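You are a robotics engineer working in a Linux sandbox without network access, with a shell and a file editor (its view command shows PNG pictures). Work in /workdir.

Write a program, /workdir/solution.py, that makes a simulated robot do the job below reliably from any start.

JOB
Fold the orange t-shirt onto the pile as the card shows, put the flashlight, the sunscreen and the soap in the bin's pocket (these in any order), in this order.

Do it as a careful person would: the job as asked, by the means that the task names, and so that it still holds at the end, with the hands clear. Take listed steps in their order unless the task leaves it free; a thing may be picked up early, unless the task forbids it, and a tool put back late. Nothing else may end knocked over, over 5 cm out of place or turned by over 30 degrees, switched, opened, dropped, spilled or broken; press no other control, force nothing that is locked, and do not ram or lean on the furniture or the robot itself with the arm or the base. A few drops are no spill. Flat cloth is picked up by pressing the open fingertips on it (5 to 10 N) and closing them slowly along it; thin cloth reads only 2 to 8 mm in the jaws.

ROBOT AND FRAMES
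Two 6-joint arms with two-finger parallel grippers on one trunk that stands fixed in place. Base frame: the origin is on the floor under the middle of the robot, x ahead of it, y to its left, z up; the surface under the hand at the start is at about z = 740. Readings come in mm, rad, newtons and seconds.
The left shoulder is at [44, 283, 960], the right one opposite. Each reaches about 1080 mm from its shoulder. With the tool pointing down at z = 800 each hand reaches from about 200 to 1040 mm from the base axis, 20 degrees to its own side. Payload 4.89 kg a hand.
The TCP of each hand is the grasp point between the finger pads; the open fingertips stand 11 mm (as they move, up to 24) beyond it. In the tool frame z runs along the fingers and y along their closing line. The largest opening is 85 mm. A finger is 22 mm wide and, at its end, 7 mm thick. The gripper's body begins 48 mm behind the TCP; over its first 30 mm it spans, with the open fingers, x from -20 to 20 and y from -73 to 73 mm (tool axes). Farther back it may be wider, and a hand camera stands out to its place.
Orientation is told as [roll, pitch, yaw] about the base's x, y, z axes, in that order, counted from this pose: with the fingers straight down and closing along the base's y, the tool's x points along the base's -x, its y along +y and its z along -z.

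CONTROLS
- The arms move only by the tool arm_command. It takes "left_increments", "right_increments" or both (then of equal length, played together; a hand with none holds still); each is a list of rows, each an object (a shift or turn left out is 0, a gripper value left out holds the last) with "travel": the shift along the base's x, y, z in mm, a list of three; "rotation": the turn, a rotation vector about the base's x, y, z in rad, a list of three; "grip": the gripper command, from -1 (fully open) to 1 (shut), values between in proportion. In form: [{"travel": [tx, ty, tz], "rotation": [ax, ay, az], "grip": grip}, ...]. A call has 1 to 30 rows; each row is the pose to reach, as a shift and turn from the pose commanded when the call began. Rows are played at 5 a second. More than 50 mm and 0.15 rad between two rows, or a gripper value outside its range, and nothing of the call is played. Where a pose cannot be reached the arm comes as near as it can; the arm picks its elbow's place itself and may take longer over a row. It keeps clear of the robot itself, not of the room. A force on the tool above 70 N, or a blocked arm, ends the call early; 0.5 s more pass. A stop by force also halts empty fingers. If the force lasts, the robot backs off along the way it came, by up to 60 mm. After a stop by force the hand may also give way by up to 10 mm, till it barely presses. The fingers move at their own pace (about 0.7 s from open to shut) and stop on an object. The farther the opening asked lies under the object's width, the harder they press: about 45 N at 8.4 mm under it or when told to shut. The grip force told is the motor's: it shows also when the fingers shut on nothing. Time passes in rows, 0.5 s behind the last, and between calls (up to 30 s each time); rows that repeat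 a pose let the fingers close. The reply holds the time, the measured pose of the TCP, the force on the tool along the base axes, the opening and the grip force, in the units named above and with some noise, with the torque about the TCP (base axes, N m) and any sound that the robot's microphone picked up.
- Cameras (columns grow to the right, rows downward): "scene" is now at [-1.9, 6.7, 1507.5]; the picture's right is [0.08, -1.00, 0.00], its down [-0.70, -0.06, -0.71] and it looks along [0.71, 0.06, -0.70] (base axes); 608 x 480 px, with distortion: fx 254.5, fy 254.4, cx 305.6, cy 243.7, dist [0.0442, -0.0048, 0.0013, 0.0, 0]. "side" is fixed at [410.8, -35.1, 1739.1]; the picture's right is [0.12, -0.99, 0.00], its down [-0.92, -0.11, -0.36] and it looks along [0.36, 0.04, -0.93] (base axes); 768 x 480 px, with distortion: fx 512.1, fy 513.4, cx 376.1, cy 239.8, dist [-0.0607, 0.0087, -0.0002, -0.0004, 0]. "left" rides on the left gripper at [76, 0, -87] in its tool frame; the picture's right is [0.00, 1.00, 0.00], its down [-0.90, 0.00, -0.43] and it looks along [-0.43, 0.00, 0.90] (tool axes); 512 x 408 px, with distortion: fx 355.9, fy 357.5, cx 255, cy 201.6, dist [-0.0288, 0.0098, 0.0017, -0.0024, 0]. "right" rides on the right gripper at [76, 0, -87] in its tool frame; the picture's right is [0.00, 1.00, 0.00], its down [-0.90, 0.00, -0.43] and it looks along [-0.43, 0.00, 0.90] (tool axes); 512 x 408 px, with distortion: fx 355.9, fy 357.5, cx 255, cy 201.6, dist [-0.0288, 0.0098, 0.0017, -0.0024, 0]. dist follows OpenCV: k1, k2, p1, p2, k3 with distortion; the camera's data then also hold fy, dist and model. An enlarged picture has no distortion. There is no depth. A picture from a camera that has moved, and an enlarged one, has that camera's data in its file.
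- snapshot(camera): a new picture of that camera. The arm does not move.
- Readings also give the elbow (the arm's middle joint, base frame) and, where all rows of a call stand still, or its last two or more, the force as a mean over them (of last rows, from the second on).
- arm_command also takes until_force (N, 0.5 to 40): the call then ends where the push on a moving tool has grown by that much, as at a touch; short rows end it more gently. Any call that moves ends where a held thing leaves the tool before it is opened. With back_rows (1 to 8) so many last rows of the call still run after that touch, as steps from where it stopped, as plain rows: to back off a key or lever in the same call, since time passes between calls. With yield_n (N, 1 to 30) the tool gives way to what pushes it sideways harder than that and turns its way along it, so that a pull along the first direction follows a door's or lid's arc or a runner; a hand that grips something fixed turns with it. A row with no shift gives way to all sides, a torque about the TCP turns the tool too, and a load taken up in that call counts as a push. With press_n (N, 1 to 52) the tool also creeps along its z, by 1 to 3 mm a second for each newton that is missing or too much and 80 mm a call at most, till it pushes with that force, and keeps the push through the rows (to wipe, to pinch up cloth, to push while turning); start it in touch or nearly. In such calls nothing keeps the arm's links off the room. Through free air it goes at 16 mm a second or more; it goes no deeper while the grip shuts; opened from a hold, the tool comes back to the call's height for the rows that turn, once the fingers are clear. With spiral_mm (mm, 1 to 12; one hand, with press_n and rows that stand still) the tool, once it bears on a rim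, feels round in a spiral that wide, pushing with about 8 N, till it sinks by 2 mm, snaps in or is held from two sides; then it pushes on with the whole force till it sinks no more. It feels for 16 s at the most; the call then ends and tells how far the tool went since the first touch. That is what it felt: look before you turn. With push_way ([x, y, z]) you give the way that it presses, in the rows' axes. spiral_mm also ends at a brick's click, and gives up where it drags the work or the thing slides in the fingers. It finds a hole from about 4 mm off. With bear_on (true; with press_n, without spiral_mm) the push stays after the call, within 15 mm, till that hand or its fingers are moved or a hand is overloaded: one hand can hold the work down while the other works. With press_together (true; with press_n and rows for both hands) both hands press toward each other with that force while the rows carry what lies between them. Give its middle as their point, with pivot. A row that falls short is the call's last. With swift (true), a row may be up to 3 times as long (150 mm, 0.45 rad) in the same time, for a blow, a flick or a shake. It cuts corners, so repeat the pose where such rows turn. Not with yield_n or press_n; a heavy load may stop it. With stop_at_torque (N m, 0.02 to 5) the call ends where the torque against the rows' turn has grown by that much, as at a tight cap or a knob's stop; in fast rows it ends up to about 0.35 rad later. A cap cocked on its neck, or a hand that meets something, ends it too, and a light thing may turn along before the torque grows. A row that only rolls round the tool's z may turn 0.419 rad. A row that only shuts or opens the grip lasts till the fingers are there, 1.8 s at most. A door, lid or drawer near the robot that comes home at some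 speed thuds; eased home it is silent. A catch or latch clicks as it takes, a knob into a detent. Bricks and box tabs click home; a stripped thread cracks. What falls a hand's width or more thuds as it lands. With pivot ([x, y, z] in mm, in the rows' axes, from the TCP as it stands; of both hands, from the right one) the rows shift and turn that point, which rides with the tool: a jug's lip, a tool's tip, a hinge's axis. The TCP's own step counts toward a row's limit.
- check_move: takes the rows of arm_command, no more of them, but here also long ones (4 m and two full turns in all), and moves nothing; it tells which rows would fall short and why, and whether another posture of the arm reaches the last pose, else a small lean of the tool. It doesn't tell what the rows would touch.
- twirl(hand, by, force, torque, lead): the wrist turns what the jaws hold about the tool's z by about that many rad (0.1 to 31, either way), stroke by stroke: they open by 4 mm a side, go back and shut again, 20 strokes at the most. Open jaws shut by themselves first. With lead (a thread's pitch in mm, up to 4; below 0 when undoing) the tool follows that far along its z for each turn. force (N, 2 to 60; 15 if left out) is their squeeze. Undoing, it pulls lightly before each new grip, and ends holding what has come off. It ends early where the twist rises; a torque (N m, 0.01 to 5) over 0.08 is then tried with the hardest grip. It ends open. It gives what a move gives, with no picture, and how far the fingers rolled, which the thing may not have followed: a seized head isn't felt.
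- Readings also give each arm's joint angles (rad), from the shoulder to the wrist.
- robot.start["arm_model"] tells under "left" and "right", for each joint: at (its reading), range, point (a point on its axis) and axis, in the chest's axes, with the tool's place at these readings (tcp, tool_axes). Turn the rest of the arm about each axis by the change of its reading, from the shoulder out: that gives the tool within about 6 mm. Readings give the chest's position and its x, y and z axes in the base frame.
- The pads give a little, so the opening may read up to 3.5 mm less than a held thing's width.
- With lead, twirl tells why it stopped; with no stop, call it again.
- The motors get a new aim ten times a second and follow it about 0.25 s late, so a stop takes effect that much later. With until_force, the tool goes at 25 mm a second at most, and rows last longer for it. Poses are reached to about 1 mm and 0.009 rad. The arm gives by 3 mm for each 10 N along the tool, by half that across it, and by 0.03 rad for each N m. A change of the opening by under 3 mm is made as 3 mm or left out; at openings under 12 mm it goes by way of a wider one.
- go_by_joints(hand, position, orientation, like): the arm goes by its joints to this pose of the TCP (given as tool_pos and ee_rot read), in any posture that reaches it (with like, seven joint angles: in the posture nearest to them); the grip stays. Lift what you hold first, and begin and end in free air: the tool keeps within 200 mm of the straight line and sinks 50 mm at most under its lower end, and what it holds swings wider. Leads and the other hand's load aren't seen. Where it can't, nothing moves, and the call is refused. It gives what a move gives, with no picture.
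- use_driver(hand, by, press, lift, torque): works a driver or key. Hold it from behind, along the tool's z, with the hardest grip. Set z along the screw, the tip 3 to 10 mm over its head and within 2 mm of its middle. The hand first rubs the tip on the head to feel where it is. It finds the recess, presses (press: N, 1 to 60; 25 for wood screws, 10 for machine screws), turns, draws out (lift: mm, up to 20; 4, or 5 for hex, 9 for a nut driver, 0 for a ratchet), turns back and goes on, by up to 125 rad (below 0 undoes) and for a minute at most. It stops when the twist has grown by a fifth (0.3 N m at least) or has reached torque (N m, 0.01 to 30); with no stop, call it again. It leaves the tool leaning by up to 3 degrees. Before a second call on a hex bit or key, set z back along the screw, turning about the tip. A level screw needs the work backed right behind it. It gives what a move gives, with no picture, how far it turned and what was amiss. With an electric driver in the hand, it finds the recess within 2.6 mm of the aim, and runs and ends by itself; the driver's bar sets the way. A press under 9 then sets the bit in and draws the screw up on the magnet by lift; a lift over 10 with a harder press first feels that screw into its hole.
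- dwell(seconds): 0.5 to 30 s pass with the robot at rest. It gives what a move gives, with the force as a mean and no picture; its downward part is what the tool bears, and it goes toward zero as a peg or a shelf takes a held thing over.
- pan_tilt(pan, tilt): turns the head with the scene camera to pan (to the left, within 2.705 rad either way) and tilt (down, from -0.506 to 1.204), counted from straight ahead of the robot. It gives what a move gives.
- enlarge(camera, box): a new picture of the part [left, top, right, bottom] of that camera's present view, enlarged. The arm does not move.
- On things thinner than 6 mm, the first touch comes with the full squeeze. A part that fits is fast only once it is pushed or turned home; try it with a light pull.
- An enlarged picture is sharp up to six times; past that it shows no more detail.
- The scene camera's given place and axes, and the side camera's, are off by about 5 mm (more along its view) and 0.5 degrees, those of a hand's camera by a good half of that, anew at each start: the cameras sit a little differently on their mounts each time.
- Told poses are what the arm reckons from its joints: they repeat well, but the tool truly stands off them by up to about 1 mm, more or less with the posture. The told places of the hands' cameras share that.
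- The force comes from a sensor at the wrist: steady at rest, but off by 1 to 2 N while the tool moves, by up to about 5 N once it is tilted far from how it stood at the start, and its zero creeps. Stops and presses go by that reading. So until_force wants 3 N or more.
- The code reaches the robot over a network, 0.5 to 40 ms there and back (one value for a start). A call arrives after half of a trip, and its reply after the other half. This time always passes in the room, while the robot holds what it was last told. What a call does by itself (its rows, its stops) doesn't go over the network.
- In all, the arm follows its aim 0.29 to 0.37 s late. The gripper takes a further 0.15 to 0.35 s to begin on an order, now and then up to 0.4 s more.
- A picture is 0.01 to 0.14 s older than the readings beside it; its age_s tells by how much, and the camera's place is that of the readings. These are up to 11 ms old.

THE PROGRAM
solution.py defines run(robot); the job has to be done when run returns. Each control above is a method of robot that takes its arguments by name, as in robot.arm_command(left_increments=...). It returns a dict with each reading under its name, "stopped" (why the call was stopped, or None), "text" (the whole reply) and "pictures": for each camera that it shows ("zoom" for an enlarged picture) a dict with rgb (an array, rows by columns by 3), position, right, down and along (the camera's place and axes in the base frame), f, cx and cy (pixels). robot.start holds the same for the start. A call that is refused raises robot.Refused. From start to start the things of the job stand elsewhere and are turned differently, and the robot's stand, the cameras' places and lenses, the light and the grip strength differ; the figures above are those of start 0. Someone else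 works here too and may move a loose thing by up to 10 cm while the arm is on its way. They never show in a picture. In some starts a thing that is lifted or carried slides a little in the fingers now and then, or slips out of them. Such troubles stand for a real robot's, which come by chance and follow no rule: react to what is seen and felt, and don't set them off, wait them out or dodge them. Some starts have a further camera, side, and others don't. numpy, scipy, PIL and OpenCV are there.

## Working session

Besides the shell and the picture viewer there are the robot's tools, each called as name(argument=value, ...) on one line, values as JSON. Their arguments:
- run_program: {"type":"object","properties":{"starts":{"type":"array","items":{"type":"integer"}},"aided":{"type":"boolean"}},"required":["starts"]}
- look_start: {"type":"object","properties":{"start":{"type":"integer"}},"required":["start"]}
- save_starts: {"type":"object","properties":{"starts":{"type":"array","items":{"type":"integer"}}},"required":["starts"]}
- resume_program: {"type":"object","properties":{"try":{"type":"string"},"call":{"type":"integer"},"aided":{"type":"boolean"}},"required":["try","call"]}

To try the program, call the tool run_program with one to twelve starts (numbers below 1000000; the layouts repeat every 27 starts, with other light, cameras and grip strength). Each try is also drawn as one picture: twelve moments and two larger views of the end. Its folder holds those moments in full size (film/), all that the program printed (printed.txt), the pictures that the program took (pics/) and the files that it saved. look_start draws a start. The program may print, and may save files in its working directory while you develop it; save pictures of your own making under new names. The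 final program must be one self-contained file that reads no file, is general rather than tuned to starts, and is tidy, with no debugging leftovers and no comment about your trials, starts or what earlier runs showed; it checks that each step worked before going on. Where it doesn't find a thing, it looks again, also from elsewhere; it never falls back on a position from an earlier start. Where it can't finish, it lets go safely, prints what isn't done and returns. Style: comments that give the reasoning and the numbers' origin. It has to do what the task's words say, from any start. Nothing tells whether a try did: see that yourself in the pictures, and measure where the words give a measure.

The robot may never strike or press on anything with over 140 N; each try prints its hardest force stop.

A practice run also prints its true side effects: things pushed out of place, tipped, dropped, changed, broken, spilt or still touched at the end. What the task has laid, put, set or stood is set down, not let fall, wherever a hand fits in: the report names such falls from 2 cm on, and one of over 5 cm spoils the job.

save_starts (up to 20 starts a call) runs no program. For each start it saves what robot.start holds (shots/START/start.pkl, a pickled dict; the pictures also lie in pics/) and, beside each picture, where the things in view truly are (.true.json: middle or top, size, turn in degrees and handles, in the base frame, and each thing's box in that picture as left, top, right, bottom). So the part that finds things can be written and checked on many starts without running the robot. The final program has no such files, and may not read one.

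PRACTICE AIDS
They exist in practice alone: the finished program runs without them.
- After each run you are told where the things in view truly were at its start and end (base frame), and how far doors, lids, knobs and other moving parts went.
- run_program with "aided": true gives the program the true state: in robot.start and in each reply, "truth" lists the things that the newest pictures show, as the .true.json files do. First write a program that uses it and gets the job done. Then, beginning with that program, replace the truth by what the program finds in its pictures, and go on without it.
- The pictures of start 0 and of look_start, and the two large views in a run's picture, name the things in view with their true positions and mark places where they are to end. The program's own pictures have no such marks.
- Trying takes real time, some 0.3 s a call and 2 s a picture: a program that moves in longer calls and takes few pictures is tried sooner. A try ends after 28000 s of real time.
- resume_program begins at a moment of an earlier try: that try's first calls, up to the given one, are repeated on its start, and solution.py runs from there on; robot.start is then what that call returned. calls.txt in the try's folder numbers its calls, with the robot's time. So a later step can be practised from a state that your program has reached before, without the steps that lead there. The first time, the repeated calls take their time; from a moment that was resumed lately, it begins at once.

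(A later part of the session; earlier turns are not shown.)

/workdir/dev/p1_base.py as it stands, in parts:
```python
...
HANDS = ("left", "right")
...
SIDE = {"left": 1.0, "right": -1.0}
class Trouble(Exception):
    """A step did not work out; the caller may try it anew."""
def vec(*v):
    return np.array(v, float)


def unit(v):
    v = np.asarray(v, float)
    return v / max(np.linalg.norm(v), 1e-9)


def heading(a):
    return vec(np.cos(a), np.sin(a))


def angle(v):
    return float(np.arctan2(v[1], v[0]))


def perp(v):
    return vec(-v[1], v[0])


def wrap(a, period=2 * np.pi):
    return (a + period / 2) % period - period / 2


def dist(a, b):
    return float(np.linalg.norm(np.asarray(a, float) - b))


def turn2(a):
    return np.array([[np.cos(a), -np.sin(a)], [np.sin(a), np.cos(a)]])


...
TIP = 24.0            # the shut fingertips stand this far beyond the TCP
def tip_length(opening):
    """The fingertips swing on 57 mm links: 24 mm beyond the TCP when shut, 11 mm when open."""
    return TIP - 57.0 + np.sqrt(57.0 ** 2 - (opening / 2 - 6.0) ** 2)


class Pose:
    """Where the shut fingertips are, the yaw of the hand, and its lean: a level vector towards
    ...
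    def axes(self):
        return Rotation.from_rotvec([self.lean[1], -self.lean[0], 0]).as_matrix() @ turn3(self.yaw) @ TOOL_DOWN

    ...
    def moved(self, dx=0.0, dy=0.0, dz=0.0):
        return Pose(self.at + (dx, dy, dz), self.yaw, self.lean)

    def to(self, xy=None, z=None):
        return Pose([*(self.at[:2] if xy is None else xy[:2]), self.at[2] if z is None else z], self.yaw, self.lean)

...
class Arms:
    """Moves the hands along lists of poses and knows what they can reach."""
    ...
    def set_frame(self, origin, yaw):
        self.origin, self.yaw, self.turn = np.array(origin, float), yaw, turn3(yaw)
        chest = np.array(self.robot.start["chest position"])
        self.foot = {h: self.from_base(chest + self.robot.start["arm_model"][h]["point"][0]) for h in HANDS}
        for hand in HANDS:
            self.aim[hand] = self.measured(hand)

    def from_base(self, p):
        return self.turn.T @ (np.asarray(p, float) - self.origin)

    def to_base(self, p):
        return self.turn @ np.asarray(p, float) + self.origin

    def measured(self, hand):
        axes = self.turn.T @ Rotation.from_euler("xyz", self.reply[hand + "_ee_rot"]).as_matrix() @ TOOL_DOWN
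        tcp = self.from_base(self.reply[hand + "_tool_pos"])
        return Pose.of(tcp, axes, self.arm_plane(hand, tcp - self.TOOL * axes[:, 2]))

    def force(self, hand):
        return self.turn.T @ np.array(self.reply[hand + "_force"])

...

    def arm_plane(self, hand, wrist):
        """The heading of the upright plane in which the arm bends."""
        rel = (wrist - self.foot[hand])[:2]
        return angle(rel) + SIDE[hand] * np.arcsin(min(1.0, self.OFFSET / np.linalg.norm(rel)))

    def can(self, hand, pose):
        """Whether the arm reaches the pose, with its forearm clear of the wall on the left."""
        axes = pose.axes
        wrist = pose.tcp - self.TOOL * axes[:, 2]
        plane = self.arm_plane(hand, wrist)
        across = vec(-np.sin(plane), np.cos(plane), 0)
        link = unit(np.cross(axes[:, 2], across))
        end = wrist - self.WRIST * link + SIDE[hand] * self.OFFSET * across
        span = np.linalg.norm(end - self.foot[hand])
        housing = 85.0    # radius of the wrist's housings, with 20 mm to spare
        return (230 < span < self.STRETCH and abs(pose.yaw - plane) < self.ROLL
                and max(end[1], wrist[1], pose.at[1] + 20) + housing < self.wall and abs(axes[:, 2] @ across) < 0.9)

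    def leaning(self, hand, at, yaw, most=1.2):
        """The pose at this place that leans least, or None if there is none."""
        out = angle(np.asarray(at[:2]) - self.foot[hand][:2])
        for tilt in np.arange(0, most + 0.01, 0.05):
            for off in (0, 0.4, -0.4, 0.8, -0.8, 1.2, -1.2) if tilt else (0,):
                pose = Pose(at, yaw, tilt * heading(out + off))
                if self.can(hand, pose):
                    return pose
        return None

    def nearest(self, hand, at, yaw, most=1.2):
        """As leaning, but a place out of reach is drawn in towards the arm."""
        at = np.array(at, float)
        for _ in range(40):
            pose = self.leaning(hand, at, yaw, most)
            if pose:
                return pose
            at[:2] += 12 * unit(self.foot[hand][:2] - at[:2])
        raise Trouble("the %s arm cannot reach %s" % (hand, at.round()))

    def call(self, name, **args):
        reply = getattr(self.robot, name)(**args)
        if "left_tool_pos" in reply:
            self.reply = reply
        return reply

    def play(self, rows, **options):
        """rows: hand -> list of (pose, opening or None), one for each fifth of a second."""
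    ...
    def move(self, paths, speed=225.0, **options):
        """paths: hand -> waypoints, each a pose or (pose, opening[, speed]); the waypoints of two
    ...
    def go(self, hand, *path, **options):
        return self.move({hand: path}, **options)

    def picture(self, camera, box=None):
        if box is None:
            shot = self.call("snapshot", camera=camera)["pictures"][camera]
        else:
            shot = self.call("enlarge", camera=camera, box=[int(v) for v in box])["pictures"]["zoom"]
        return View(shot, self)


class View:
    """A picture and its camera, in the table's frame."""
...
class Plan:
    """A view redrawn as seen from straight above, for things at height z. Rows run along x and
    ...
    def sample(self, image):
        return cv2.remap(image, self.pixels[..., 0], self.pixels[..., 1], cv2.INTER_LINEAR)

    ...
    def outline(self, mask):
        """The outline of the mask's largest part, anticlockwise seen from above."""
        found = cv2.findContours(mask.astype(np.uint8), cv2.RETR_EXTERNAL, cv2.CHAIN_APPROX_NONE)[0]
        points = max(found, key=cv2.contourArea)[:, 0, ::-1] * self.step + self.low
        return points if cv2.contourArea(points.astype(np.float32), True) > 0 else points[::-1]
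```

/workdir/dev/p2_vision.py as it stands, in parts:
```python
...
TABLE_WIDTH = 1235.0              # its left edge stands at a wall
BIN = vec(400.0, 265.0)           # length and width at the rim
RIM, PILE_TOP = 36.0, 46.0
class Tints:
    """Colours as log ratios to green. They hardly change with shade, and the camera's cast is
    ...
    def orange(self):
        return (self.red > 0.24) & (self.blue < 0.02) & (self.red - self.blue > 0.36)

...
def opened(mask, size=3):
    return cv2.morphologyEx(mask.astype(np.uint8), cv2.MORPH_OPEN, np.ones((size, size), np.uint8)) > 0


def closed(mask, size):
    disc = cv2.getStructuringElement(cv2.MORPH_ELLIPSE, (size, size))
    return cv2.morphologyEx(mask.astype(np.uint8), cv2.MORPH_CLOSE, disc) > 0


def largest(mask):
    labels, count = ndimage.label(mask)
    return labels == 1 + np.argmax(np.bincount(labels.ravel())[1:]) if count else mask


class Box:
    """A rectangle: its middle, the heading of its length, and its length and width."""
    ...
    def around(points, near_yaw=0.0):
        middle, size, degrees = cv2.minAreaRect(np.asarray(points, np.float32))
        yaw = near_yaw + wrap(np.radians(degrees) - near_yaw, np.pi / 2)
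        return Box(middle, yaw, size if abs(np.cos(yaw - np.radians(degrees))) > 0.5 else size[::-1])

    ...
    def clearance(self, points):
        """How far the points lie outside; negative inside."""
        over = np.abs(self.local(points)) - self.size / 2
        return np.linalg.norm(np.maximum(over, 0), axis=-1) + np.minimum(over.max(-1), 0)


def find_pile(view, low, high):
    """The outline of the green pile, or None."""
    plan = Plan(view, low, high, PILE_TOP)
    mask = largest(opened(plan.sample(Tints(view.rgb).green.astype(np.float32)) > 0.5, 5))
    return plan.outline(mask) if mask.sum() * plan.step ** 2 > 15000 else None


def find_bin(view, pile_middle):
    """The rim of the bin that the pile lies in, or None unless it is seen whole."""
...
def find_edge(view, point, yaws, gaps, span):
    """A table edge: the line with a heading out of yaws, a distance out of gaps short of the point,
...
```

```bash
cd /workdir; python3 - <<'E'
s=open('dev/p1_base.py').read()
a=s.index('    def arm_plane(self'); b=s.index('    def call(self')
s=s[:a]+'''    def arm_plane(self, hand, wrist):
        """The heading of the upright plane in which the arm bends."""
        x, y = np.moveaxis(wrist[..., :2] - self.foot[hand][:2], -1, 0)
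        return np.arctan2(y, x) + SIDE[hand] * np.arcsin(np.minimum(1.0, self.OFFSET / np.hypot(x, y)))

    def reaches(self, hand, at, yaw, lean):
        """Whether the arm reaches these poses, with its forearm clear of the wall on the left.
        The arguments may be arrays of poses."""
        lean = np.asarray(lean, float)
        tilt = np.linalg.norm(lean, axis=-1, keepdims=True)
        along = np.concatenate([lean * np.sinc(tilt / np.pi), -np.cos(tilt)], -1)
        wrist = at - (self.TOOL + TIP) * along
        plane = self.arm_plane(hand, wrist)
        across = np.stack([-np.sin(plane), np.cos(plane), 0 * plane], -1)
        link = np.cross(along, across)
        square = np.linalg.norm(link, axis=-1)      # near 0 the wrist's first and last axes line up
        end = wrist - self.WRIST * link / square[..., None] + SIDE[hand] * self.OFFSET * across
        span = np.linalg.norm(end - self.foot[hand], axis=-1)
        housing = 85.0                              # radius of the wrist's housings, with 20 mm to spare
        return ((span > 230) & (span < self.STRETCH) & (np.abs(yaw - plane) < self.ROLL) & (square > 0.45)
                & (np.maximum(end[..., 1], wrist[..., 1]) + housing < self.wall))

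    def leaning(self, hand, at, yaw, most=1.2):
        """The pose at this place that leans least, or None if there is none."""
        at = np.asarray(at, float)
        out = angle(at - self.foot[hand]) + vec(0, 0.4, -0.4, 0.8, -0.8, 1.2, -1.2)
        leans = (np.arange(0, most + 0.01, 0.04)[:, None, None] * heading(out).T).reshape(-1, 2)
        good = self.reaches(hand, at, yaw, leans)
        return Pose(at, yaw, leans[np.argmax(good)]) if good.any() else None

    def nearest(self, hand, at, yaw, most=1.2):
        """As leaning, but a place out of reach is drawn in towards the arm."""
        at = np.array(at, float)
        for _ in range(40):
            pose = self.leaning(hand, at, yaw, most)
            if pose:
                return pose
            at[:2] += 12 * unit(self.foot[hand][:2] - at[:2])
        raise Trouble("the %s arm cannot reach %s" % (hand, at.round()))

'''+s[b:]
open('dev/p1_base.py','w').write(s)
E
cat > dev/p3_work.py <<'E'
# ----------------------------------------------------------------------------------------------
# The work place and the moves that handle cloth
# ----------------------------------------------------------------------------------------------

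FAST, BRISK = 600.0, 400.0        # mm/s for an empty hand, and for one that carries the shirt
CAMERA = vec(76, 0, -87)          # the hand camera, in the tool's frame


def shirt_outline(view, wall, z=3.0, step=2.0):
    """The plan of the free part of the table, the shirt's mask in it, and its outline."""
    plan = Plan(view, (-120, -200), (560, wall), z, step)
    mask = plan.sample(Tints(view.rgb).orange.astype(np.float32)) > 0.5
    mask = ndimage.binary_fill_holes(largest(closed(opened(mask), 5)))
    if mask.sum() * step ** 2 < 4000:
        raise Trouble("the shirt is not in view")
    return plan, mask, plan.outline(mask)


def tip_of(outline, index, reach=35.0):
    """The place of an outline's tip and the direction from it into the cloth."""
    tip = outline[index]
    ring = np.roll(outline, -index, 0)
    far = np.linalg.norm(ring - tip, axis=1) > reach
    ahead, behind = ring[np.argmax(far)], ring[::-1][np.argmax(far[::-1])]
    opening = (angle(behind - tip) - angle(ahead - tip)) % (2 * np.pi)
    return tip, heading(angle(ahead - tip) + opening / 2)


class Work:
    def __init__(self, robot):
        self.arms = Arms(robot)
        self.bin = None
        self.bulk = {}        # for a hand that holds cloth: where the cloth hangs, counted from its yaw

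    def survey(self):
        """Finds the table, the bin and the pile, and sets the table's frame."""
        arms = self.arms
        view = View(arms.robot.start["pictures"]["scene"], arms)
        pile = Box.around(find_pile(view, (-200, -1200), (1300, 1200))).middle
        yaw, gap, _ = find_edge(view, pile, angle(pile) + np.radians(np.arange(-40, 40, 1.0)),
                                np.arange(220, 450, 3.0), (-250, 450))
        _, right, _ = find_edge(view, pile, [yaw + np.pi / 2], np.arange(250, 600, 3.0), (-250, 250))
        # The head sees the lower edge of the table's front, which seems 22 mm nearer.
        gap -= 22
        arms.set_frame(arms.to_base([*(pile - gap * heading(yaw) + 160 * perp(heading(yaw))), 0]), yaw)
        arms.wall = TABLE_WIDTH - right - 160
        arms.move({h: [arms.aim[h].to(z=max(arms.aim[h].at[2], 330)), pose] for h, pose in
                   (("left", self.view_pose("left", (230, 330))), ("right", self.view_pose("right", (250, -230), 520)))},
                  FAST)
        views = {h: arms.picture(h) for h in HANDS}
        pile = Box.around(find_pile(views["right"], (0, -450), (600, 150))).middle
        box = find_bin(views["right"], pile)
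        yaw, gap, _ = find_edge(views["left"], vec(200, 250), np.radians(np.arange(-2, 2.1, 0.25)),
                                np.arange(160, 240, 1.5), (-250, 250))
        origin = vec(200, 250) - gap * heading(yaw)
        origin += perp(heading(yaw)) * np.max((box.corners - origin) @ perp(heading(yaw)))
        self.bin = Box((box.middle - origin) @ turn2(yaw), box.yaw - yaw, BIN)
        arms.wall -= origin[1]
        arms.set_frame(arms.to_base([*origin, 0]), arms.yaw + yaw)

    def view_pose(self, hand, target, height=640.0, yaw=0.0):
        """A pose from which the hand's camera has the target in the part of its picture that the
        fingers leave free: that lies 14 degrees ahead of the tool's axis."""
        for tilt in np.arange(0.08, 0.9, 0.06):
            for way in (0, 0.3, -0.3, 0.6, -0.6, 0.9, -0.9):
                pose = Pose((0, 0, 0), yaw + way, tilt * heading(yaw + way))
                camera = vec(*(target - height * np.tan(tilt + 0.3) * heading(pose.yaw)), height)
                pose.at = camera - pose.axes @ (CAMERA - (0, 0, TIP))
                if self.arms.reaches(hand, pose.at, pose.yaw, pose.lean):
                    return pose
        raise Trouble("the %s camera cannot see %s" % (hand, target))

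    def look(self, hand="left", target=(230, 320), height=640.0, yaw=0.0):
        arms = self.arms
        pose = self.view_pose(hand, vec(*target), height, yaw)
        rise = [arms.aim[hand].moved(dz=110)] if arms.aim[hand].at[2] < 100 else []
        arms.go(hand, *[arms.nearest(hand, p.at, p.yaw) for p in rise], pose, pose, speed=FAST)
        return arms.picture(hand)

    def clear_of_bin(self, pose, opening):
        """Whether the fingers and the camera stay off the bin's rim."""
        fingers = [(x, s * (opening / 2 + wide), TIP - back) for x in (-12, 12) for s in (-1, 1)
                   for wide, back in ((8, 0), (22, 40))]
        camera = [(x, y, z) for x in (55, 105) for y in (-25, 25) for z in (-110, -65)]
        points = pose.tcp + np.array(fingers + camera) @ pose.axes.T
        return not np.any((self.bin.clearance(points) < 6) & (points[:, 2] < RIM + 14)) and points[8:, 2].min() > 12

    def pinch_pose(self, hand, place, yaw, opening, slack=0.6, height=0.0):
        """The pose that sets both fingertips on the table round this place, with a yaw near the one
        asked or its reverse, or None. The hand leans only about the line between its fingertips,
        so that both touch."""
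        arms = self.arms
        turn, flip, tilt = (a.ravel() for a in np.meshgrid(
            np.linspace(-slack, slack, 13), np.arange(-2, 3) * np.pi, np.arange(-0.6, 0.61, 0.05)))
        yaws = yaw + turn + flip
        way = heading(yaws).T
        # A leaning finger touches with its rear corner, 11 mm from its middle.
        at = np.column_stack([place + way * np.clip(40 * tilt, -8, 8)[:, None], height + 11 * np.abs(np.sin(tilt))])
        lean = way * tilt[:, None]
        good = arms.reaches(hand, at, yaws, lean) & arms.reaches(hand, at + (0, 0, 70), yaws, lean)
        cost = 1.5 * np.abs(tilt) + np.abs(turn) + 0.1 * np.abs(yaws - angle(place - arms.foot[hand][:2]))
        for k in [k for k in np.argsort(cost) if good[k]][:150]:
            pose = Pose(at[k], yaws[k], lean[k])
            if self.clear_of_bin(pose, opening):
                return pose
        return None

    def pinch(self, hand, pose, opening, inward, above=18.0):
        """Presses the open fingertips on the cloth, shuts them along it and lifts a little."""
        arms = self.arms
        now = arms.aim[hand]
        over = pose.moved(dz=70)
        path = [now.moved(dz=70)] if now.at[2] < 50 else []
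        arms.go(hand, *[(p, opening) for p in path], (over, opening), (pose.moved(dz=above), opening, 200), speed=FAST)
        if not arms.go(hand, pose.moved(dz=-8), until_force=4):
            raise Trouble("the fingers met nothing")
        # The arm gives 0.3 mm for each newton: 1.3 mm more make the touch about 6 N. As the fingers
        # shut they grow longer, and the hand rises with them.
        touch = arms.aim[hand].moved(dz=-1.3)
        grow = TIP - tip_length(opening)
        rows = [(touch.moved(dz=0.8 * (grow - TIP + tip_length(w))), w) for w in np.linspace(opening, 0, 5)]
        arms.play({hand: rows + [rows[-1]]})
        self.bulk[hand] = angle(inward) - pose.yaw
        log("pinched", hand, touch.at, arms.opening(hand), arms.force(hand))
        if arms.opening(hand) < 0.8:
            raise Trouble("the fingers shut on nothing")

    def pinch_tip(self, hand, tip, inward, inset=17.0, opening=40.0, above=18.0):
        pose = self.pinch_pose(hand, tip + inset * inward, angle(inward), opening, slack=1.2)
        if pose is None:
            raise Trouble("the %s hand cannot get at %s" % (hand, tip.round()))
        self.pinch(hand, pose, opening, inward, above)

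    def yaw_for(self, hand, way):
        """The yaw at which the held cloth leaves the fingers towards this heading."""
        plane = angle(self.arms.aim[hand].at - self.arms.foot[hand])
        return plane + np.clip(wrap(way - self.bulk[hand] - plane), -2.5, 2.5)

    def pair(self, right_at, span, line=np.pi / 2):
        """Poses for two hands that hold the cloth span apart, the right one as near this place as
        both arms allow."""
        arms = self.arms
        yaws = {"right": self.yaw_for("right", line), "left": self.yaw_for("left", line + np.pi)}
        shifts = sorted(((x, y) for x in range(-300, 1, 15) for y in range(-150, 151, 15)),
                        key=lambda s: np.hypot(s[0], 2 * s[1]))
        for shift in shifts:
            at = vec(*shift, 0) + right_at
            right = arms.leaning("right", at, yaws["right"])
            left = right and arms.leaning("left", at + (*(span * heading(line)), 0), yaws["left"])
            if left:
                return {"left": left, "right": right}
        raise Trouble("the arms cannot hold the shirt there")

    def move_pair(self, pairs, speed=BRISK, **options):
        return self.arms.move({h: [p[h] for p in pairs] for h in HANDS}, speed, **options)

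    def span(self):
        return dist(self.arms.aim["left"].at, self.arms.aim["right"].at)

    def let_go(self, *hands):
        arms = self.arms
        arms.move({h: [(arms.aim[h], 60.0), (arms.aim[h], 60.0), (arms.aim[h].moved(dz=25), 85.0)] for h in hands})
        for hand in hands:
            self.bulk.pop(hand, None)


E
cat > dev/hooks.py <<'E'
import time as _time, os as _os, re as _re, json as _json
np.set_printoptions(precision=1,suppress=True,linewidth=200)
_T0=_time.time(); _N=[0]; _TRUTH={}; _ARMS=[]
def log(*a):
    with open("log.txt","a") as f: print(*a,file=f)
def variant():
    m=_re.search(r'start(\d+)',_os.getcwd()); return int(m.group(1)) if m else 0
_call=Arms.call
def _logged(self,name,**args):
    rep=_call(self,name,**args); _N[0]+=1; _ARMS[:]=[self]
    tr=rep.get('truth') or []
    for t in tr: _TRUTH[t['name']]=t
    import sys
    f=sys._getframe(1); who=[]
    while f and f.f_code.co_name not in('run','<module>'):
        if f.f_code.co_name not in('play','move','go','call'): who.append(f.f_code.co_name)
        f=f.f_back
    s=f"[{_N[0]}] {name[:4]} {'<'.join(who[:3])} real={_time.time()-_T0:.0f} t={self.reply['t']:.1f}"
    for h in HANDS:
        if h+'_increments' in args:
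            m=self.measured(h); s+=f" {h[0].upper()}{m.at.round()} y{m.yaw:.1f} l{np.linalg.norm(m.lean):.2f} F{self.force(h)} w{self.opening(h)}"
    if rep['stopped']: s+=' STOP '+rep['stopped'][:90]
    if 'fall' in rep['text'] or 'short' in rep['text'] or 'sound' in rep['text']: s+=' TEXT '+' | '.join(l for l in rep['text'].split('\n') if 'fall' in l or 'short' in l or 'sound' in l)[:200]
    log(s)
    if rep.get('pictures'):
        meta={'n':_N[0],'t':self.reply['t'],'who':who,'cam':list(rep['pictures'])[0],'origin':self.origin.tolist(),'yaw':float(self.yaw),'wall':float(self.wall),'truth':tr,
              'hands':{h:self.measured(h).at.tolist() for h in HANDS},'open':{h:self.opening(h) for h in HANDS}}
        with open('meta.jsonl','a') as f: f.write(_json.dumps(meta)+'\n')
        if any(t['name']=='orange t-shirt' for t in tr): log('   TRUTH',keys().round().tolist(),_TRUTH['orange t-shirt']['lies_open'],_TRUTH['orange t-shirt']['top_z']-740)
    return rep
Arms.call=_logged
def keys():
    t=_TRUTH['orange t-shirt']; return np.array([_ARMS[0].from_base(p) for p in t['own_corners']+[t['neck']]])

E
cat > dev/x.sh <<'E'
#!/bin/bash
# experiment = parts + logging hooks + the script on stdin
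cd /workdir; cat dev/p1_base.py dev/p2_vision.py dev/p3_work.py dev/p[4-9]_*.py dev/hooks.py - 2>/dev/null > solution.py; python3 -m py_compile solution.py
E
cat > dev/e1.py <<'E'
def stretch(w,z,start,most,x=90):
    A=w.arms
    p=w.pair(vec(x,-40,z),start)
    w.move_pair([{h:A.nearest(h,A.aim[h].at+(0,0,90),A.aim[h].yaw) for h in HANDS},p])
    q=A.nearest('left',p['left'].at+(0,most-start,0),p['left'].yaw)
    A.go('left',q,until_force=4)
    log('span',w.span(),A.force('left'),A.force('right'))
    return w.span()
def head(w,at):
    A=w.arms; rel=A.to_base(at)-(0,0,1510)
    A.call('pan_tilt',pan=angle(rel),tilt=float(np.arctan2(-rel[2],np.hypot(*rel[:2]))))
def zoom(w,at,half=380):
    A=w.arms
    return A.picture('scene',(304-120,240-110,304+120,240+110))
def run(robot):
    w=Work(robot); A=w.arms; v=variant()
    w.survey(); log('frame',A.origin,A.yaw,'wall',A.wall,'bin',w.bin.middle,w.bin.yaw,'feet',A.foot)
    head(w,vec(100,180,230))
    plan,mask,out=shirt_outline(A.picture('left'),A.wall,10)
    c=plan.xy[mask].mean(0)
    score=np.linalg.norm(out-c,axis=1)-0.3*np.maximum(out[:,0]-330,0)-np.maximum(70-w.bin.clearance(out),0)
    w.pinch_tip('left',*tip_of(out,int(np.argmax(score))),above=30)
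    park=A.aim['right']
    for it in range(4):
        now=A.aim['left']; land=vec(60,70); end=vec(440,470); d=unit(end-land)
        top=A.nearest('left',(*land,590),now.yaw)
        yaw=w.yaw_for('left',angle(-d))
        fin=A.nearest('left',(*end,20),yaw,0.7)
        A.go('left',(A.nearest('left',(*(0.7*now.at[:2]+0.3*land),300),now.yaw),0.),top,top,A.nearest('left',(*land,520),yaw),A.nearest('left',(*(land*.5+end*.5),230),yaw),fin,speed=BRISK)
        view=w.look('right',(170,170),480,0.8)
        plan,mask,out=shirt_outline(view,A.wall)
        k=int(np.argmax(np.linalg.norm(out-fin.at[:2],axis=1))); tip,inw=tip_of(out,k)
        dd=np.linalg.norm(keys()[:,:2]-tip,axis=1); log('tip',tip,'len',dist(tip,fin.at[:2]),'to keys',dd)
        if it>=1 and dd[:2].min()<35 or it==3: break
        A.go('right',park,speed=FAST)
        w.let_go('left')
        w.pinch_tip('left',tip,inw)
    w.pinch_tip('right',tip,inw)
    s=stretch(w,380,w.span()-30,560); zoom(w,0)
    w.move_pair([w.pair(vec(300,-40,340),s-8),w.pair(vec(20,40,40),s-8)],300)
    w.let_go('left'); held=A.aim['left'].at[:2]
    plan,mask,out=shirt_outline(w.look(),A.wall)
    n=-perp(unit(held-A.aim['right'].at[:2]))
    w.pinch_tip('left',*tip_of(out,int(np.argmax(out@n))))
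    s=stretch(w,520,260,520); zoom(w,0)
    w.move_pair([w.pair(vec(330,20,470),s-8),w.pair(vec(230,40,290),s-8),w.pair(vec(0,50,60),s-8)],300)
    w.let_go('left')
    plan,mask,out=shirt_outline(w.look(),A.wall)
    K=keys()[:2,:2]; B=K[np.argmax(np.linalg.norm(K-A.aim['right'].at[:2],axis=1))]
    k=int(np.argmin(np.linalg.norm(out-B,axis=1))); log('B',B,'off outline',dist(out[k],B))
    w.pinch_tip('left',*(tip_of(out,k) if dist(out[k],B)<20 else (B,unit(plan.xy[mask].mean(0)-B))))
    s=stretch(w,470,220,400); zoom(w,0)
    back,fwd,zt=[(-180,200,450),(-100,200,440),(-180,250,420)][v%3]
    f=w.pair(vec(fwd,110,zt),s-8); e=w.pair(vec(30,110,25),s-8)
    b={h:f[h].moved(dx=back-fwd) for h in HANDS}
    w.move_pair([b,b,b,b],250)
    w.move_pair([f,e],740)
    w.let_go(*HANDS)
    A.go('right',A.aim['right'].moved(dz=100),park,speed=FAST)
    w.look()
E
dev/x.sh < dev/e1.py
```

```text
(no output)
```

run_program(starts=[0,1,2,3,4,5,7,8,9,13,14,17], aided=true)

```text
start 0: the program crashed; ended at 123 s after 41 calls; force stops 0; side effects: camp tee is still touched; picture: runs/005_start0/film.png
truly, at the start (base frame, mm): orange t-shirt middle [921.0, 360.0, 766.0], its own corners (two of the hem, then the upper outer ends) [[939.0, 356.0, 741.0], [899.0, 409.0, 741.0], [873.0, 443.0, 745.0], [995.0, 295.0, 741.0]], the middle of its top edge [908.0, 475.0, 741.0], 24% lying open; flashlight middle [763.0, -334.0, 755.0], turned -36.0 degrees; bin's pocket top [674.0, 46.0, 744.0], turned 170.0 degrees; sunscreen middle [883.0, -295.0, 787.0], turned -111.0 degrees; soap middle [758.0, -204.0, 754.0], turned -84.0 degrees
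truly, at the end (base frame, mm): orange t-shirt middle [561.0, 256.0, 519.0], its own corners (two of the hem, then the upper outer ends) [[580.0, 205.0, 787.0], [579.0, 341.0, 528.0], [560.0, 304.0, 287.0], [526.0, 246.0, 458.0]], the middle of its top edge [536.0, 220.0, 360.0], 10% lying open; flashlight middle [763.0, -334.0, 755.0], turned -36.0 degrees; bin's pocket top [674.0, 46.0, 744.0], turned 170.0 degrees; sunscreen middle [883.0, -295.0, 787.0], turned -111.0 degrees; soap middle [758.0, -204.0, 754.0], turned -84.0 degrees; camp bin middle [819.0, 21.0, 758.0], turned -100.0 degrees; folded green t-shirt middle [869.0, 7.0, 754.0], turned -101.0 degrees; folded green t-shirt middle [871.0, 9.0, 775.0], turned -99.0 degrees
Traceback (most recent call last):
  File "solution.py", line 663, in run
    w.pinch_tip('left',*tip_of(out,int(np.argmax(out@n))))
    ~~~~~~~~~~~^^^^^^^^^^^^^^^^^^^^^^^^^^^^^^^^^^^^^^^^^^^
  File "solution.py", line 551, in pinch_tip
    self.pinch(hand, pose, opening, inward, above)
    ~~~~~~~~~~^^^^^^^^^^^^^^^^^^^^^^^^^^^^^^^^^^^^
  File "solution.py", line 535, in pinch
    raise Trouble("the fingers met nothing")
<run_path>.Trouble: the fingers met nothing

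start 1: the program crashed; ended at 142 s after 50 calls; force stops 0; side effects: camp tee is still touched; picture: runs/005_start1/film.png
truly, at the start (base frame, mm): orange t-shirt middle [932.0, 203.0, 766.0], its own corners (two of the hem, then the upper outer ends) [[947.0, 192.0, 741.0], [929.0, 256.0, 741.0], [917.0, 296.0, 745.0], [977.0, 115.0, 741.0]], the middle of its top edge [961.0, 314.0, 741.0], 23% lying open; flashlight middle [922.0, -415.0, 755.0], turned 94.0 degrees; bin's pocket top [701.0, -131.0, 744.0], turned -177.0 degrees; sunscreen middle [907.0, -311.0, 787.0], turned -160.0 degrees; soap middle [736.0, -391.0, 754.0], turned -66.0 degrees; camp bin middle [849.0, -123.0, 758.0], turned -87.0 degrees; folded green t-shirt middle [902.0, -123.0, 775.0], turned -86.0 degrees; folded green t-shirt middle [903.0, -117.0, 754.0], turned -88.0 degrees
truly, at the end (base frame, mm): orange t-shirt middle [613.0, 86.0, 541.0], its own corners (two of the hem, then the upper outer ends) [[570.0, 91.0, 295.0], [641.0, 149.0, 466.0], [634.0, 43.0, 786.0], [653.0, 65.0, 363.0]], the middle of its top edge [649.0, 118.0, 622.0], 7% lying open; flashlight middle [922.0, -415.0, 755.0], turned 94.0 degrees; bin's pocket top [701.0, -131.0, 744.0], turned -177.0 degrees; sunscreen middle [907.0, -311.0, 787.0], turned -160.0 degrees; soap middle [736.0, -391.0, 754.0], turned -66.0 degrees; camp bin middle [849.0, -123.0, 758.0], turned -87.0 degrees; folded green t-shirt middle [903.0, -117.0, 754.0], turned -88.0 degrees; folded green t-shirt middle [902.0, -123.0, 775.0], turned -86.0 degrees
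Traceback (most recent call last):
  File "solution.py", line 663, in run
    w.pinch_tip('left',*tip_of(out,int(np.argmax(out@n))))
    ~~~~~~~~~~~^^^^^^^^^^^^^^^^^^^^^^^^^^^^^^^^^^^^^^^^^^^
  File "solution.py", line 551, in pinch_tip
    self.pinch(hand, pose, opening, inward, above)
    ~~~~~~~~~~^^^^^^^^^^^^^^^^^^^^^^^^^^^^^^^^^^^^
  File "solution.py", line 535, in pinch
    raise Trouble("the fingers met nothing")
<run_path>.Trouble: the fingers met nothing

start 2: the program crashed; ended at 143 s after 51 calls; force stops 0; side effects: camp tee is still touched; picture: runs/005_start2/film.png
truly, at the start (base frame, mm): orange t-shirt middle [939.0, 279.0, 766.0], its own corners (two of the hem, then the upper outer ends) [[957.0, 277.0, 741.0], [912.0, 326.0, 741.0], [883.0, 356.0, 745.0], [1018.0, 221.0, 741.0]], the middle of its top edge [914.0, 392.0, 741.0], 24% lying open; flashlight middle [948.0, -303.0, 755.0], turned 61.0 degrees; bin's pocket top [724.0, -33.0, 744.0], turned 168.0 degrees; sunscreen middle [867.0, -358.0, 787.0], turned 44.0 degrees; soap middle [736.0, -376.0, 754.0], turned -57.0 degrees
truly, at the end (base frame, mm): orange t-shirt middle [737.0, 321.0, 747.0], its own corners (two of the hem, then the upper outer ends) [[607.0, 133.0, 805.0], [791.0, 129.0, 753.0], [988.0, 365.0, 747.0], [593.0, 386.0, 665.0]], the middle of its top edge [765.0, 470.0, 753.0], 62% lying open; flashlight middle [948.0, -303.0, 755.0], turned 61.0 degrees; bin's pocket top [724.0, -33.0, 744.0], turned 168.0 degrees; sunscreen middle [867.0, -358.0, 787.0], turned 44.0 degrees; soap middle [736.0, -376.0, 754.0], turned -57.0 degrees; camp bin middle [868.0, -64.0, 758.0], turned -102.0 degrees; folded green t-shirt middle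 [919.0, -78.0, 775.0], turned -101.0 degrees; folded green t-shirt middle [918.0, -78.0, 754.0], turned -103.0 degrees
Traceback (most recent call last):
  File "solution.py", line 670, in run
    w.pinch_tip('left',*(tip_of(out,k) if dist(out[k],B)<20 else (B,unit(plan.xy[mask].mean(0)-B))))
    ~~~~~~~~~~~^^^^^^^^^^^^^^^^^^^^^^^^^^^^^^^^^^^^^^^^^^^^^^^^^^^^^^^^^^^^^^^^^^^^^^^^^^^^^^^^^^^^^
  File "solution.py", line 551, in pinch_tip
    self.pinch(hand, pose, opening, inward, above)
    ~~~~~~~~~~^^^^^^^^^^^^^^^^^^^^^^^^^^^^^^^^^^^^
  File "solution.py", line 535, in pinch
    raise Trouble("the fingers met nothing")
<run_path>.Trouble: the fingers met nothing

start 3: the program crashed; ended at 111 s after 51 calls; force stops 0; side effects: camp tee is still touched; picture: runs/005_start3/film.png
truly, at the start (base frame, mm): orange t-shirt middle [866.0, 328.0, 766.0], its own corners (two of the hem, then the upper outer ends) [[885.0, 325.0, 741.0], [840.0, 374.0, 741.0], [812.0, 405.0, 745.0], [946.0, 269.0, 741.0]], the middle of its top edge [843.0, 440.0, 741.0], 24% lying open; flashlight middle [803.0, -352.0, 755.0], turned -154.0 degrees; bin's pocket top [758.0, -52.0, 744.0], turned -174.0 degrees; sunscreen middle [719.0, -332.0, 787.0], turned 68.0 degrees; soap middle [850.0, -259.0, 754.0], turned 90.0 degrees
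truly, at the end (base frame, mm): orange t-shirt middle [753.0, 337.0, 748.0], its own corners (two of the hem, then the upper outer ends) [[624.0, 139.0, 805.0], [804.0, 131.0, 742.0], [1009.0, 359.0, 741.0], [600.0, 478.0, 740.0]], the middle of its top edge [797.0, 494.0, 748.0], 70% lying open; flashlight middle [803.0, -352.0, 755.0], turned -154.0 degrees; bin's pocket top [758.0, -52.0, 744.0], turned -174.0 degrees; sunscreen middle [719.0, -332.0, 787.0], turned 68.0 degrees; soap middle [850.0, -259.0, 754.0], turned 90.0 degrees; camp bin middle [905.0, -36.0, 758.0], turned -84.0 degrees; folded green t-shirt middle [958.0, -33.0, 775.0], turned -83.0 degrees; folded green t-shirt middle [958.0, -25.0, 754.0], turned -85.0 degrees
Traceback (most recent call last):
  File "solution.py", line 670, in run
    w.pinch_tip('left',*(tip_of(out,k) if dist(out[k],B)<20 else (B,unit(plan.xy[mask].mean(0)-B))))
    ~~~~~~~~~~~^^^^^^^^^^^^^^^^^^^^^^^^^^^^^^^^^^^^^^^^^^^^^^^^^^^^^^^^^^^^^^^^^^^^^^^^^^^^^^^^^^^^^
  File "solution.py", line 551, in pinch_tip
    self.pinch(hand, pose, opening, inward, above)
    ~~~~~~~~~~^^^^^^^^^^^^^^^^^^^^^^^^^^^^^^^^^^^^
  File "solution.py", line 535, in pinch
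    raise Trouble("the fingers met nothing")
<run_path>.Trouble: the fingers met nothing

start 4: the program crashed; ended at 75 s after 31 calls; force stops 0; side effects: camp tee is still touched; picture: runs/005_start4/film.png
truly, at the start (base frame, mm): orange t-shirt middle [914.0, 257.0, 766.0], its own corners (two of the hem, then the upper outer ends) [[931.0, 249.0, 741.0], [902.0, 309.0, 741.0], [883.0, 347.0, 745.0], [974.0, 179.0, 741.0]], the middle of its top edge [923.0, 372.0, 741.0], 24% lying open; flashlight middle [942.0, -351.0, 755.0], turned 13.0 degrees; bin's pocket top [646.0, -109.0, 744.0], turned 179.0 degrees; sunscreen middle [734.0, -287.0, 787.0], turned -159.0 degrees; soap middle [717.0, -439.0, 754.0], turned 118.0 degrees
truly, at the end (base frame, mm): orange t-shirt middle [805.0, 310.0, 751.0], its own corners (two of the hem, then the upper outer ends) [[551.0, 304.0, 724.0], [827.0, 279.0, 741.0], [1006.0, 503.0, 766.0], [764.0, 84.0, 752.0]], the middle of its top edge [850.0, 306.0, 742.0], 54% lying open; flashlight middle [942.0, -351.0, 755.0], turned 13.0 degrees; bin's pocket top [646.0, -109.0, 744.0], turned 179.0 degrees; sunscreen middle [734.0, -287.0, 787.0], turned -159.0 degrees; soap middle [717.0, -439.0, 754.0], turned 118.0 degrees
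Traceback (most recent call last):
  File "solution.py", line 657, in run
    w.pinch_tip('right',tip,inw)
    ~~~~~~~~~~~^^^^^^^^^^^^^^^^^
  File "solution.py", line 551, in pinch_tip
    self.pinch(hand, pose, opening, inward, above)
    ~~~~~~~~~~^^^^^^^^^^^^^^^^^^^^^^^^^^^^^^^^^^^^
  File "solution.py", line 535, in pinch
    raise Trouble("the fingers met nothing")
<run_path>.Trouble: the fingers met nothing

start 5: the program ran to its end; ended at 172 s after 70 calls; force stops 0; side effects: none; picture: runs/005_start5/film.png
truly, at the start (base frame, mm): orange t-shirt middle [874.0, 290.0, 766.0], its own corners (two of the hem, then the upper outer ends) [[893.0, 289.0, 741.0], [843.0, 334.0, 741.0], [811.0, 362.0, 745.0], [959.0, 240.0, 741.0]], the middle of its top edge [839.0, 400.0, 741.0], 24% lying open; flashlight middle [634.0, -335.0, 755.0], turned -159.0 degrees; bin's pocket top [691.0, -151.0, 744.0], turned -176.0 degrees; sunscreen middle [819.0, -326.0, 787.0], turned 97.0 degrees; soap middle [738.0, -379.0, 754.0], turned 107.0 degrees
truly, at the end (base frame, mm): orange t-shirt middle [674.0, 311.0, 759.0], its own corners (two of the hem, then the upper outer ends) [[587.0, 521.0, 742.0], [640.0, 359.0, 742.0], [609.0, 92.0, 754.0], [718.0, 423.0, 741.0]], the middle of its top edge [665.0, 186.0, 741.0], 26% lying open; flashlight middle [634.0, -335.0, 755.0], turned -159.0 degrees; bin's pocket top [691.0, -151.0, 744.0], turned -176.0 degrees; sunscreen middle [819.0, -326.0, 787.0], turned 97.0 degrees; soap middle [738.0, -379.0, 754.0], turned 107.0 degrees; folded green t-shirt middle [892.0, -139.0, 775.0], turned -84.0 degrees

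start 7: the program crashed; ended at 70 s after 31 calls; force stops 0; side effects: camp tee is still touched; picture: runs/005_start7/film.png
truly, at the start (base frame, mm): orange t-shirt middle [930.0, 312.0, 766.0], its own corners (two of the hem, then the upper outer ends) [[947.0, 304.0, 741.0], [918.0, 364.0, 741.0], [899.0, 402.0, 745.0], [990.0, 234.0, 741.0]], the middle of its top edge [938.0, 427.0, 741.0], 24% lying open; flashlight middle [897.0, -264.0, 755.0], turned 71.0 degrees; bin's pocket top [725.0, 51.0, 744.0], turned 172.0 degrees; sunscreen middle [938.0, -358.0, 787.0], turned -134.0 degrees; soap middle [778.0, -239.0, 754.0], turned 99.0 degrees
truly, at the end (base frame, mm): orange t-shirt middle [887.0, 497.0, 752.0], its own corners (two of the hem, then the upper outer ends) [[672.0, 356.0, 746.0], [815.0, 511.0, 746.0], [1029.0, 687.0, 743.0], [802.0, 377.0, 741.0]], the middle of its top edge [918.0, 573.0, 742.0], 36% lying open; flashlight middle [897.0, -264.0, 755.0], turned 71.0 degrees; bin's pocket top [725.0, 51.0, 744.0], turned 172.0 degrees; sunscreen middle [938.0, -358.0, 787.0], turned -134.0 degrees; soap middle [778.0, -239.0, 754.0], turned 99.0 degrees; camp bin middle [872.0, 32.0, 758.0], turned -98.0 degrees; folded green t-shirt middle [922.0, 19.0, 754.0], turned -99.0 degrees; folded green t-shirt middle [924.0, 22.0, 775.0], turned -96.0 degrees
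Traceback (most recent call last):
  File "solution.py", line 657, in run
    w.pinch_tip('right',tip,inw)
    ~~~~~~~~~~~^^^^^^^^^^^^^^^^^
  File "solution.py", line 551, in pinch_tip
    self.pinch(hand, pose, opening, inward, above)
    ~~~~~~~~~~^^^^^^^^^^^^^^^^^^^^^^^^^^^^^^^^^^^^
  File "solution.py", line 535, in pinch
    raise Trouble("the fingers met nothing")
<run_path>.Trouble: the fingers met nothing

start 8: the program ran to its end; ended at 151 s after 61 calls; force stops 0; side effects: none; picture: runs/005_start8/film.png
truly, at the start (base frame, mm): orange t-shirt middle [885.0, 403.0, 766.0], its own corners (two of the hem, then the upper outer ends) [[904.0, 402.0, 741.0], [855.0, 447.0, 741.0], [823.0, 476.0, 745.0], [969.0, 352.0, 741.0]], the middle of its top edge [852.0, 513.0, 741.0], 24% lying open; flashlight middle [946.0, -243.0, 755.0], turned -180.0 degrees; bin's pocket top [679.0, -4.0, 744.0], turned -167.0 degrees; sunscreen middle [626.0, -225.0, 787.0], turned -163.0 degrees; soap middle [750.0, -221.0, 754.0], turned 92.0 degrees
truly, at the end (base frame, mm): orange t-shirt middle [680.0, 453.0, 760.0], its own corners (two of the hem, then the upper outer ends) [[798.0, 482.0, 749.0], [615.0, 631.0, 765.0], [801.0, 558.0, 747.0], [635.0, 279.0, 750.0]], the middle of its top edge [682.0, 411.0, 743.0], 28% lying open; flashlight middle [946.0, -243.0, 755.0], turned -180.0 degrees; bin's pocket top [679.0, -4.0, 744.0], turned -167.0 degrees; sunscreen middle [626.0, -225.0, 787.0], turned -163.0 degrees; soap middle [750.0, -221.0, 754.0], turned 92.0 degrees; folded green t-shirt middle [876.0, 38.0, 775.0], turned -76.0 degrees

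start 9: the program crashed; ended at 71 s after 30 calls; force stops 0; side effects: camp tee is still touched; picture: runs/005_start9/film.png
truly, at the start (base frame, mm): orange t-shirt middle [812.0, 377.0, 766.0], its own corners (two of the hem, then the upper outer ends) [[831.0, 379.0, 741.0], [776.0, 417.0, 741.0], [741.0, 440.0, 745.0], [903.0, 338.0, 741.0]], the middle of its top edge [764.0, 482.0, 741.0], 24% lying open; flashlight middle [846.0, -229.0, 755.0], turned 100.0 degrees; bin's pocket top [670.0, -20.0, 744.0], turned -171.0 degrees; sunscreen middle [658.0, -257.0, 787.0], turned 42.0 degrees; soap middle [713.0, -342.0, 754.0], turned 109.0 degrees
truly, at the end (base frame, mm): orange t-shirt middle [831.0, 450.0, 754.0], its own corners (two of the hem, then the upper outer ends) [[610.0, 340.0, 751.0], [743.0, 461.0, 742.0], [1025.0, 636.0, 769.0], [708.0, 334.0, 741.0]], the middle of its top edge [878.0, 474.0, 742.0], 32% lying open; flashlight middle [846.0, -229.0, 755.0], turned 100.0 degrees; bin's pocket top [670.0, -20.0, 744.0], turned -171.0 degrees; sunscreen middle [658.0, -257.0, 787.0], turned 42.0 degrees; soap middle [713.0, -342.0, 754.0], turned 109.0 degrees; camp bin middle [817.0, 2.0, 758.0], turned -81.0 degrees; folded green t-shirt middle [869.0, 16.0, 754.0], turned -83.0 degrees; folded green t-shirt middle [869.0, 7.0, 775.0], turned -80.0 degrees
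Traceback (most recent call last):
  File "solution.py", line 657, in run
    w.pinch_tip('right',tip,inw)
    ~~~~~~~~~~~^^^^^^^^^^^^^^^^^
  File "solution.py", line 551, in pinch_tip
    self.pinch(hand, pose, opening, inward, above)
    ~~~~~~~~~~^^^^^^^^^^^^^^^^^^^^^^^^^^^^^^^^^^^^
  File "solution.py", line 535, in pinch
    raise Trouble("the fingers met nothing")
<run_path>.Trouble: the fingers met nothing

start 13: the program crashed; ended at 115 s after 41 calls; force stops 0; side effects: camp tee is still touched; picture: runs/005_start13/film.png
truly, at the start (base frame, mm): orange t-shirt middle [912.0, 389.0, 766.0], its own corners (two of the hem, then the upper outer ends) [[929.0, 382.0, 741.0], [898.0, 441.0, 741.0], [877.0, 478.0, 745.0], [975.0, 313.0, 741.0]], the middle of its top edge [916.0, 504.0, 741.0], 24% lying open; flashlight middle [872.0, -213.0, 755.0], turned -107.0 degrees; bin's pocket top [662.0, 42.0, 744.0], turned -172.0 degrees; sunscreen middle [642.0, -298.0, 787.0], turned -52.0 degrees; soap middle [693.0, -187.0, 754.0], turned 94.0 degrees; camp bin middle [808.0, 62.0, 758.0], turned -82.0 degrees
truly, at the end (base frame, mm): orange t-shirt middle [558.0, 275.0, 512.0], its own corners (two of the hem, then the upper outer ends) [[576.0, 231.0, 790.0], [559.0, 292.0, 511.0], [551.0, 286.0, 282.0], [547.0, 318.0, 453.0]], the middle of its top edge [615.0, 246.0, 353.0], 9% lying open; flashlight middle [872.0, -213.0, 755.0], turned -107.0 degrees; bin's pocket top [662.0, 42.0, 744.0], turned -172.0 degrees; sunscreen middle [642.0, -298.0, 787.0], turned -52.0 degrees; soap middle [693.0, -187.0, 754.0], turned 94.0 degrees; camp bin middle [808.0, 62.0, 758.0], turned -82.0 degrees; folded green t-shirt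 middle [861.0, 75.0, 754.0], turned -84.0 degrees; folded green t-shirt middle [861.0, 66.0, 775.0], turned -81.0 degrees
Traceback (most recent call last):
  File "solution.py", line 663, in run
    w.pinch_tip('left',*tip_of(out,int(np.argmax(out@n))))
    ~~~~~~~~~~~^^^^^^^^^^^^^^^^^^^^^^^^^^^^^^^^^^^^^^^^^^^
  File "solution.py", line 551, in pinch_tip
    self.pinch(hand, pose, opening, inward, above)
    ~~~~~~~~~~^^^^^^^^^^^^^^^^^^^^^^^^^^^^^^^^^^^^
  File "solution.py", line 535, in pinch
    raise Trouble("the fingers met nothing")
<run_path>.Trouble: the fingers met nothing

start 14: the program crashed; ended at 112 s after 29 calls; force stops 0; side effects: camp tee is still touched; picture: runs/005_start14/film.png
truly, at the start (base frame, mm): orange t-shirt middle [872.0, 489.0, 766.0], its own corners (two of the hem, then the upper outer ends) [[890.0, 482.0, 741.0], [857.0, 541.0, 741.0], [836.0, 577.0, 745.0], [936.0, 414.0, 741.0]], the middle of its top edge [875.0, 604.0, 741.0], 24% lying open; flashlight middle [890.0, -156.0, 755.0], turned -85.0 degrees; bin's pocket top [672.0, 139.0, 744.0], turned 167.0 degrees; sunscreen middle [761.0, -177.0, 787.0], turned -80.0 degrees; soap middle [659.0, -124.0, 754.0], turned -62.0 degrees
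truly, at the end (base frame, mm): orange t-shirt middle [831.0, 554.0, 753.0], its own corners (two of the hem, then the upper outer ends) [[684.0, 384.0, 743.0], [816.0, 468.0, 759.0], [1013.0, 756.0, 771.0], [768.0, 372.0, 741.0]], the middle of its top edge [856.0, 598.0, 741.0], 39% lying open; flashlight middle [890.0, -156.0, 755.0], turned -85.0 degrees; bin's pocket top [672.0, 139.0, 744.0], turned 167.0 degrees; sunscreen middle [761.0, -177.0, 787.0], turned -80.0 degrees; soap middle [659.0, -124.0, 754.0], turned -62.0 degrees
Traceback (most recent call last):
  File "solution.py", line 657, in run
    w.pinch_tip('right',tip,inw)
    ~~~~~~~~~~~^^^^^^^^^^^^^^^^^
  File "solution.py", line 550, in pinch_tip
    raise Trouble("the %s hand cannot get at %s" % (hand, tip.round()))
<run_path>.Trouble: the right hand cannot get at [116. 108.]

start 17: the program crashed; ended at 146 s after 51 calls; force stops 0; side effects: camp tee is still touched; picture: runs/005_start17/film.png
truly, at the start (base frame, mm): orange t-shirt middle [813.0, 389.0, 766.0], its own corners (two of the hem, then the upper outer ends) [[832.0, 386.0, 741.0], [786.0, 435.0, 741.0], [756.0, 465.0, 745.0], [894.0, 332.0, 741.0]], the middle of its top edge [787.0, 501.0, 741.0], 24% lying open; flashlight middle [887.0, -221.0, 755.0], turned -5.0 degrees; bin's pocket top [675.0, 78.0, 744.0], turned -178.0 degrees; sunscreen middle [715.0, -335.0, 787.0], turned 34.0 degrees; soap middle [718.0, -214.0, 754.0], turned 179.0 degrees; camp bin middle [823.0, 83.0, 758.0], turned -88.0 degrees; folded green t-shirt middle [876.0, 81.0, 775.0], turned -87.0 degrees
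truly, at the end (base frame, mm): orange t-shirt middle [549.0, 300.0, 553.0], its own corners (two of the hem, then the upper outer ends) [[477.0, 252.0, 485.0], [620.0, 265.0, 325.0], [532.0, 340.0, 355.0], [559.0, 253.0, 814.0]], the middle of its top edge [606.0, 343.0, 599.0], 11% lying open; flashlight middle [887.0, -221.0, 755.0], turned -5.0 degrees; bin's pocket top [675.0, 78.0, 744.0], turned -178.0 degrees; sunscreen middle [715.0, -335.0, 787.0], turned 34.0 degrees; soap middle [718.0, -214.0, 754.0], turned 179.0 degrees; camp bin middle [823.0, 83.0, 758.0], turned -88.0 degrees; folded green t-shirt middle [876.0, 86.0, 754.0], turned -90.0 degrees; folded green t-shirt middle [876.0, 81.0, 775.0], turned -87.0 degrees
Traceback (most recent call last):
  File "solution.py", line 670, in run
    w.pinch_tip('left',*(tip_of(out,k) if dist(out[k],B)<20 else (B,unit(plan.xy[mask].mean(0)-B))))
    ~~~~~~~~~~~^^^^^^^^^^^^^^^^^^^^^^^^^^^^^^^^^^^^^^^^^^^^^^^^^^^^^^^^^^^^^^^^^^^^^^^^^^^^^^^^^^^^^
  File "solution.py", line 551, in pinch_tip
    self.pinch(hand, pose, opening, inward, above)
    ~~~~~~~~~~^^^^^^^^^^^^^^^^^^^^^^^^^^^^^^^^^^^^
  File "solution.py", line 535, in pinch
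    raise Trouble("the fingers met nothing")
<run_path>.Trouble: the fingers met nothing
```

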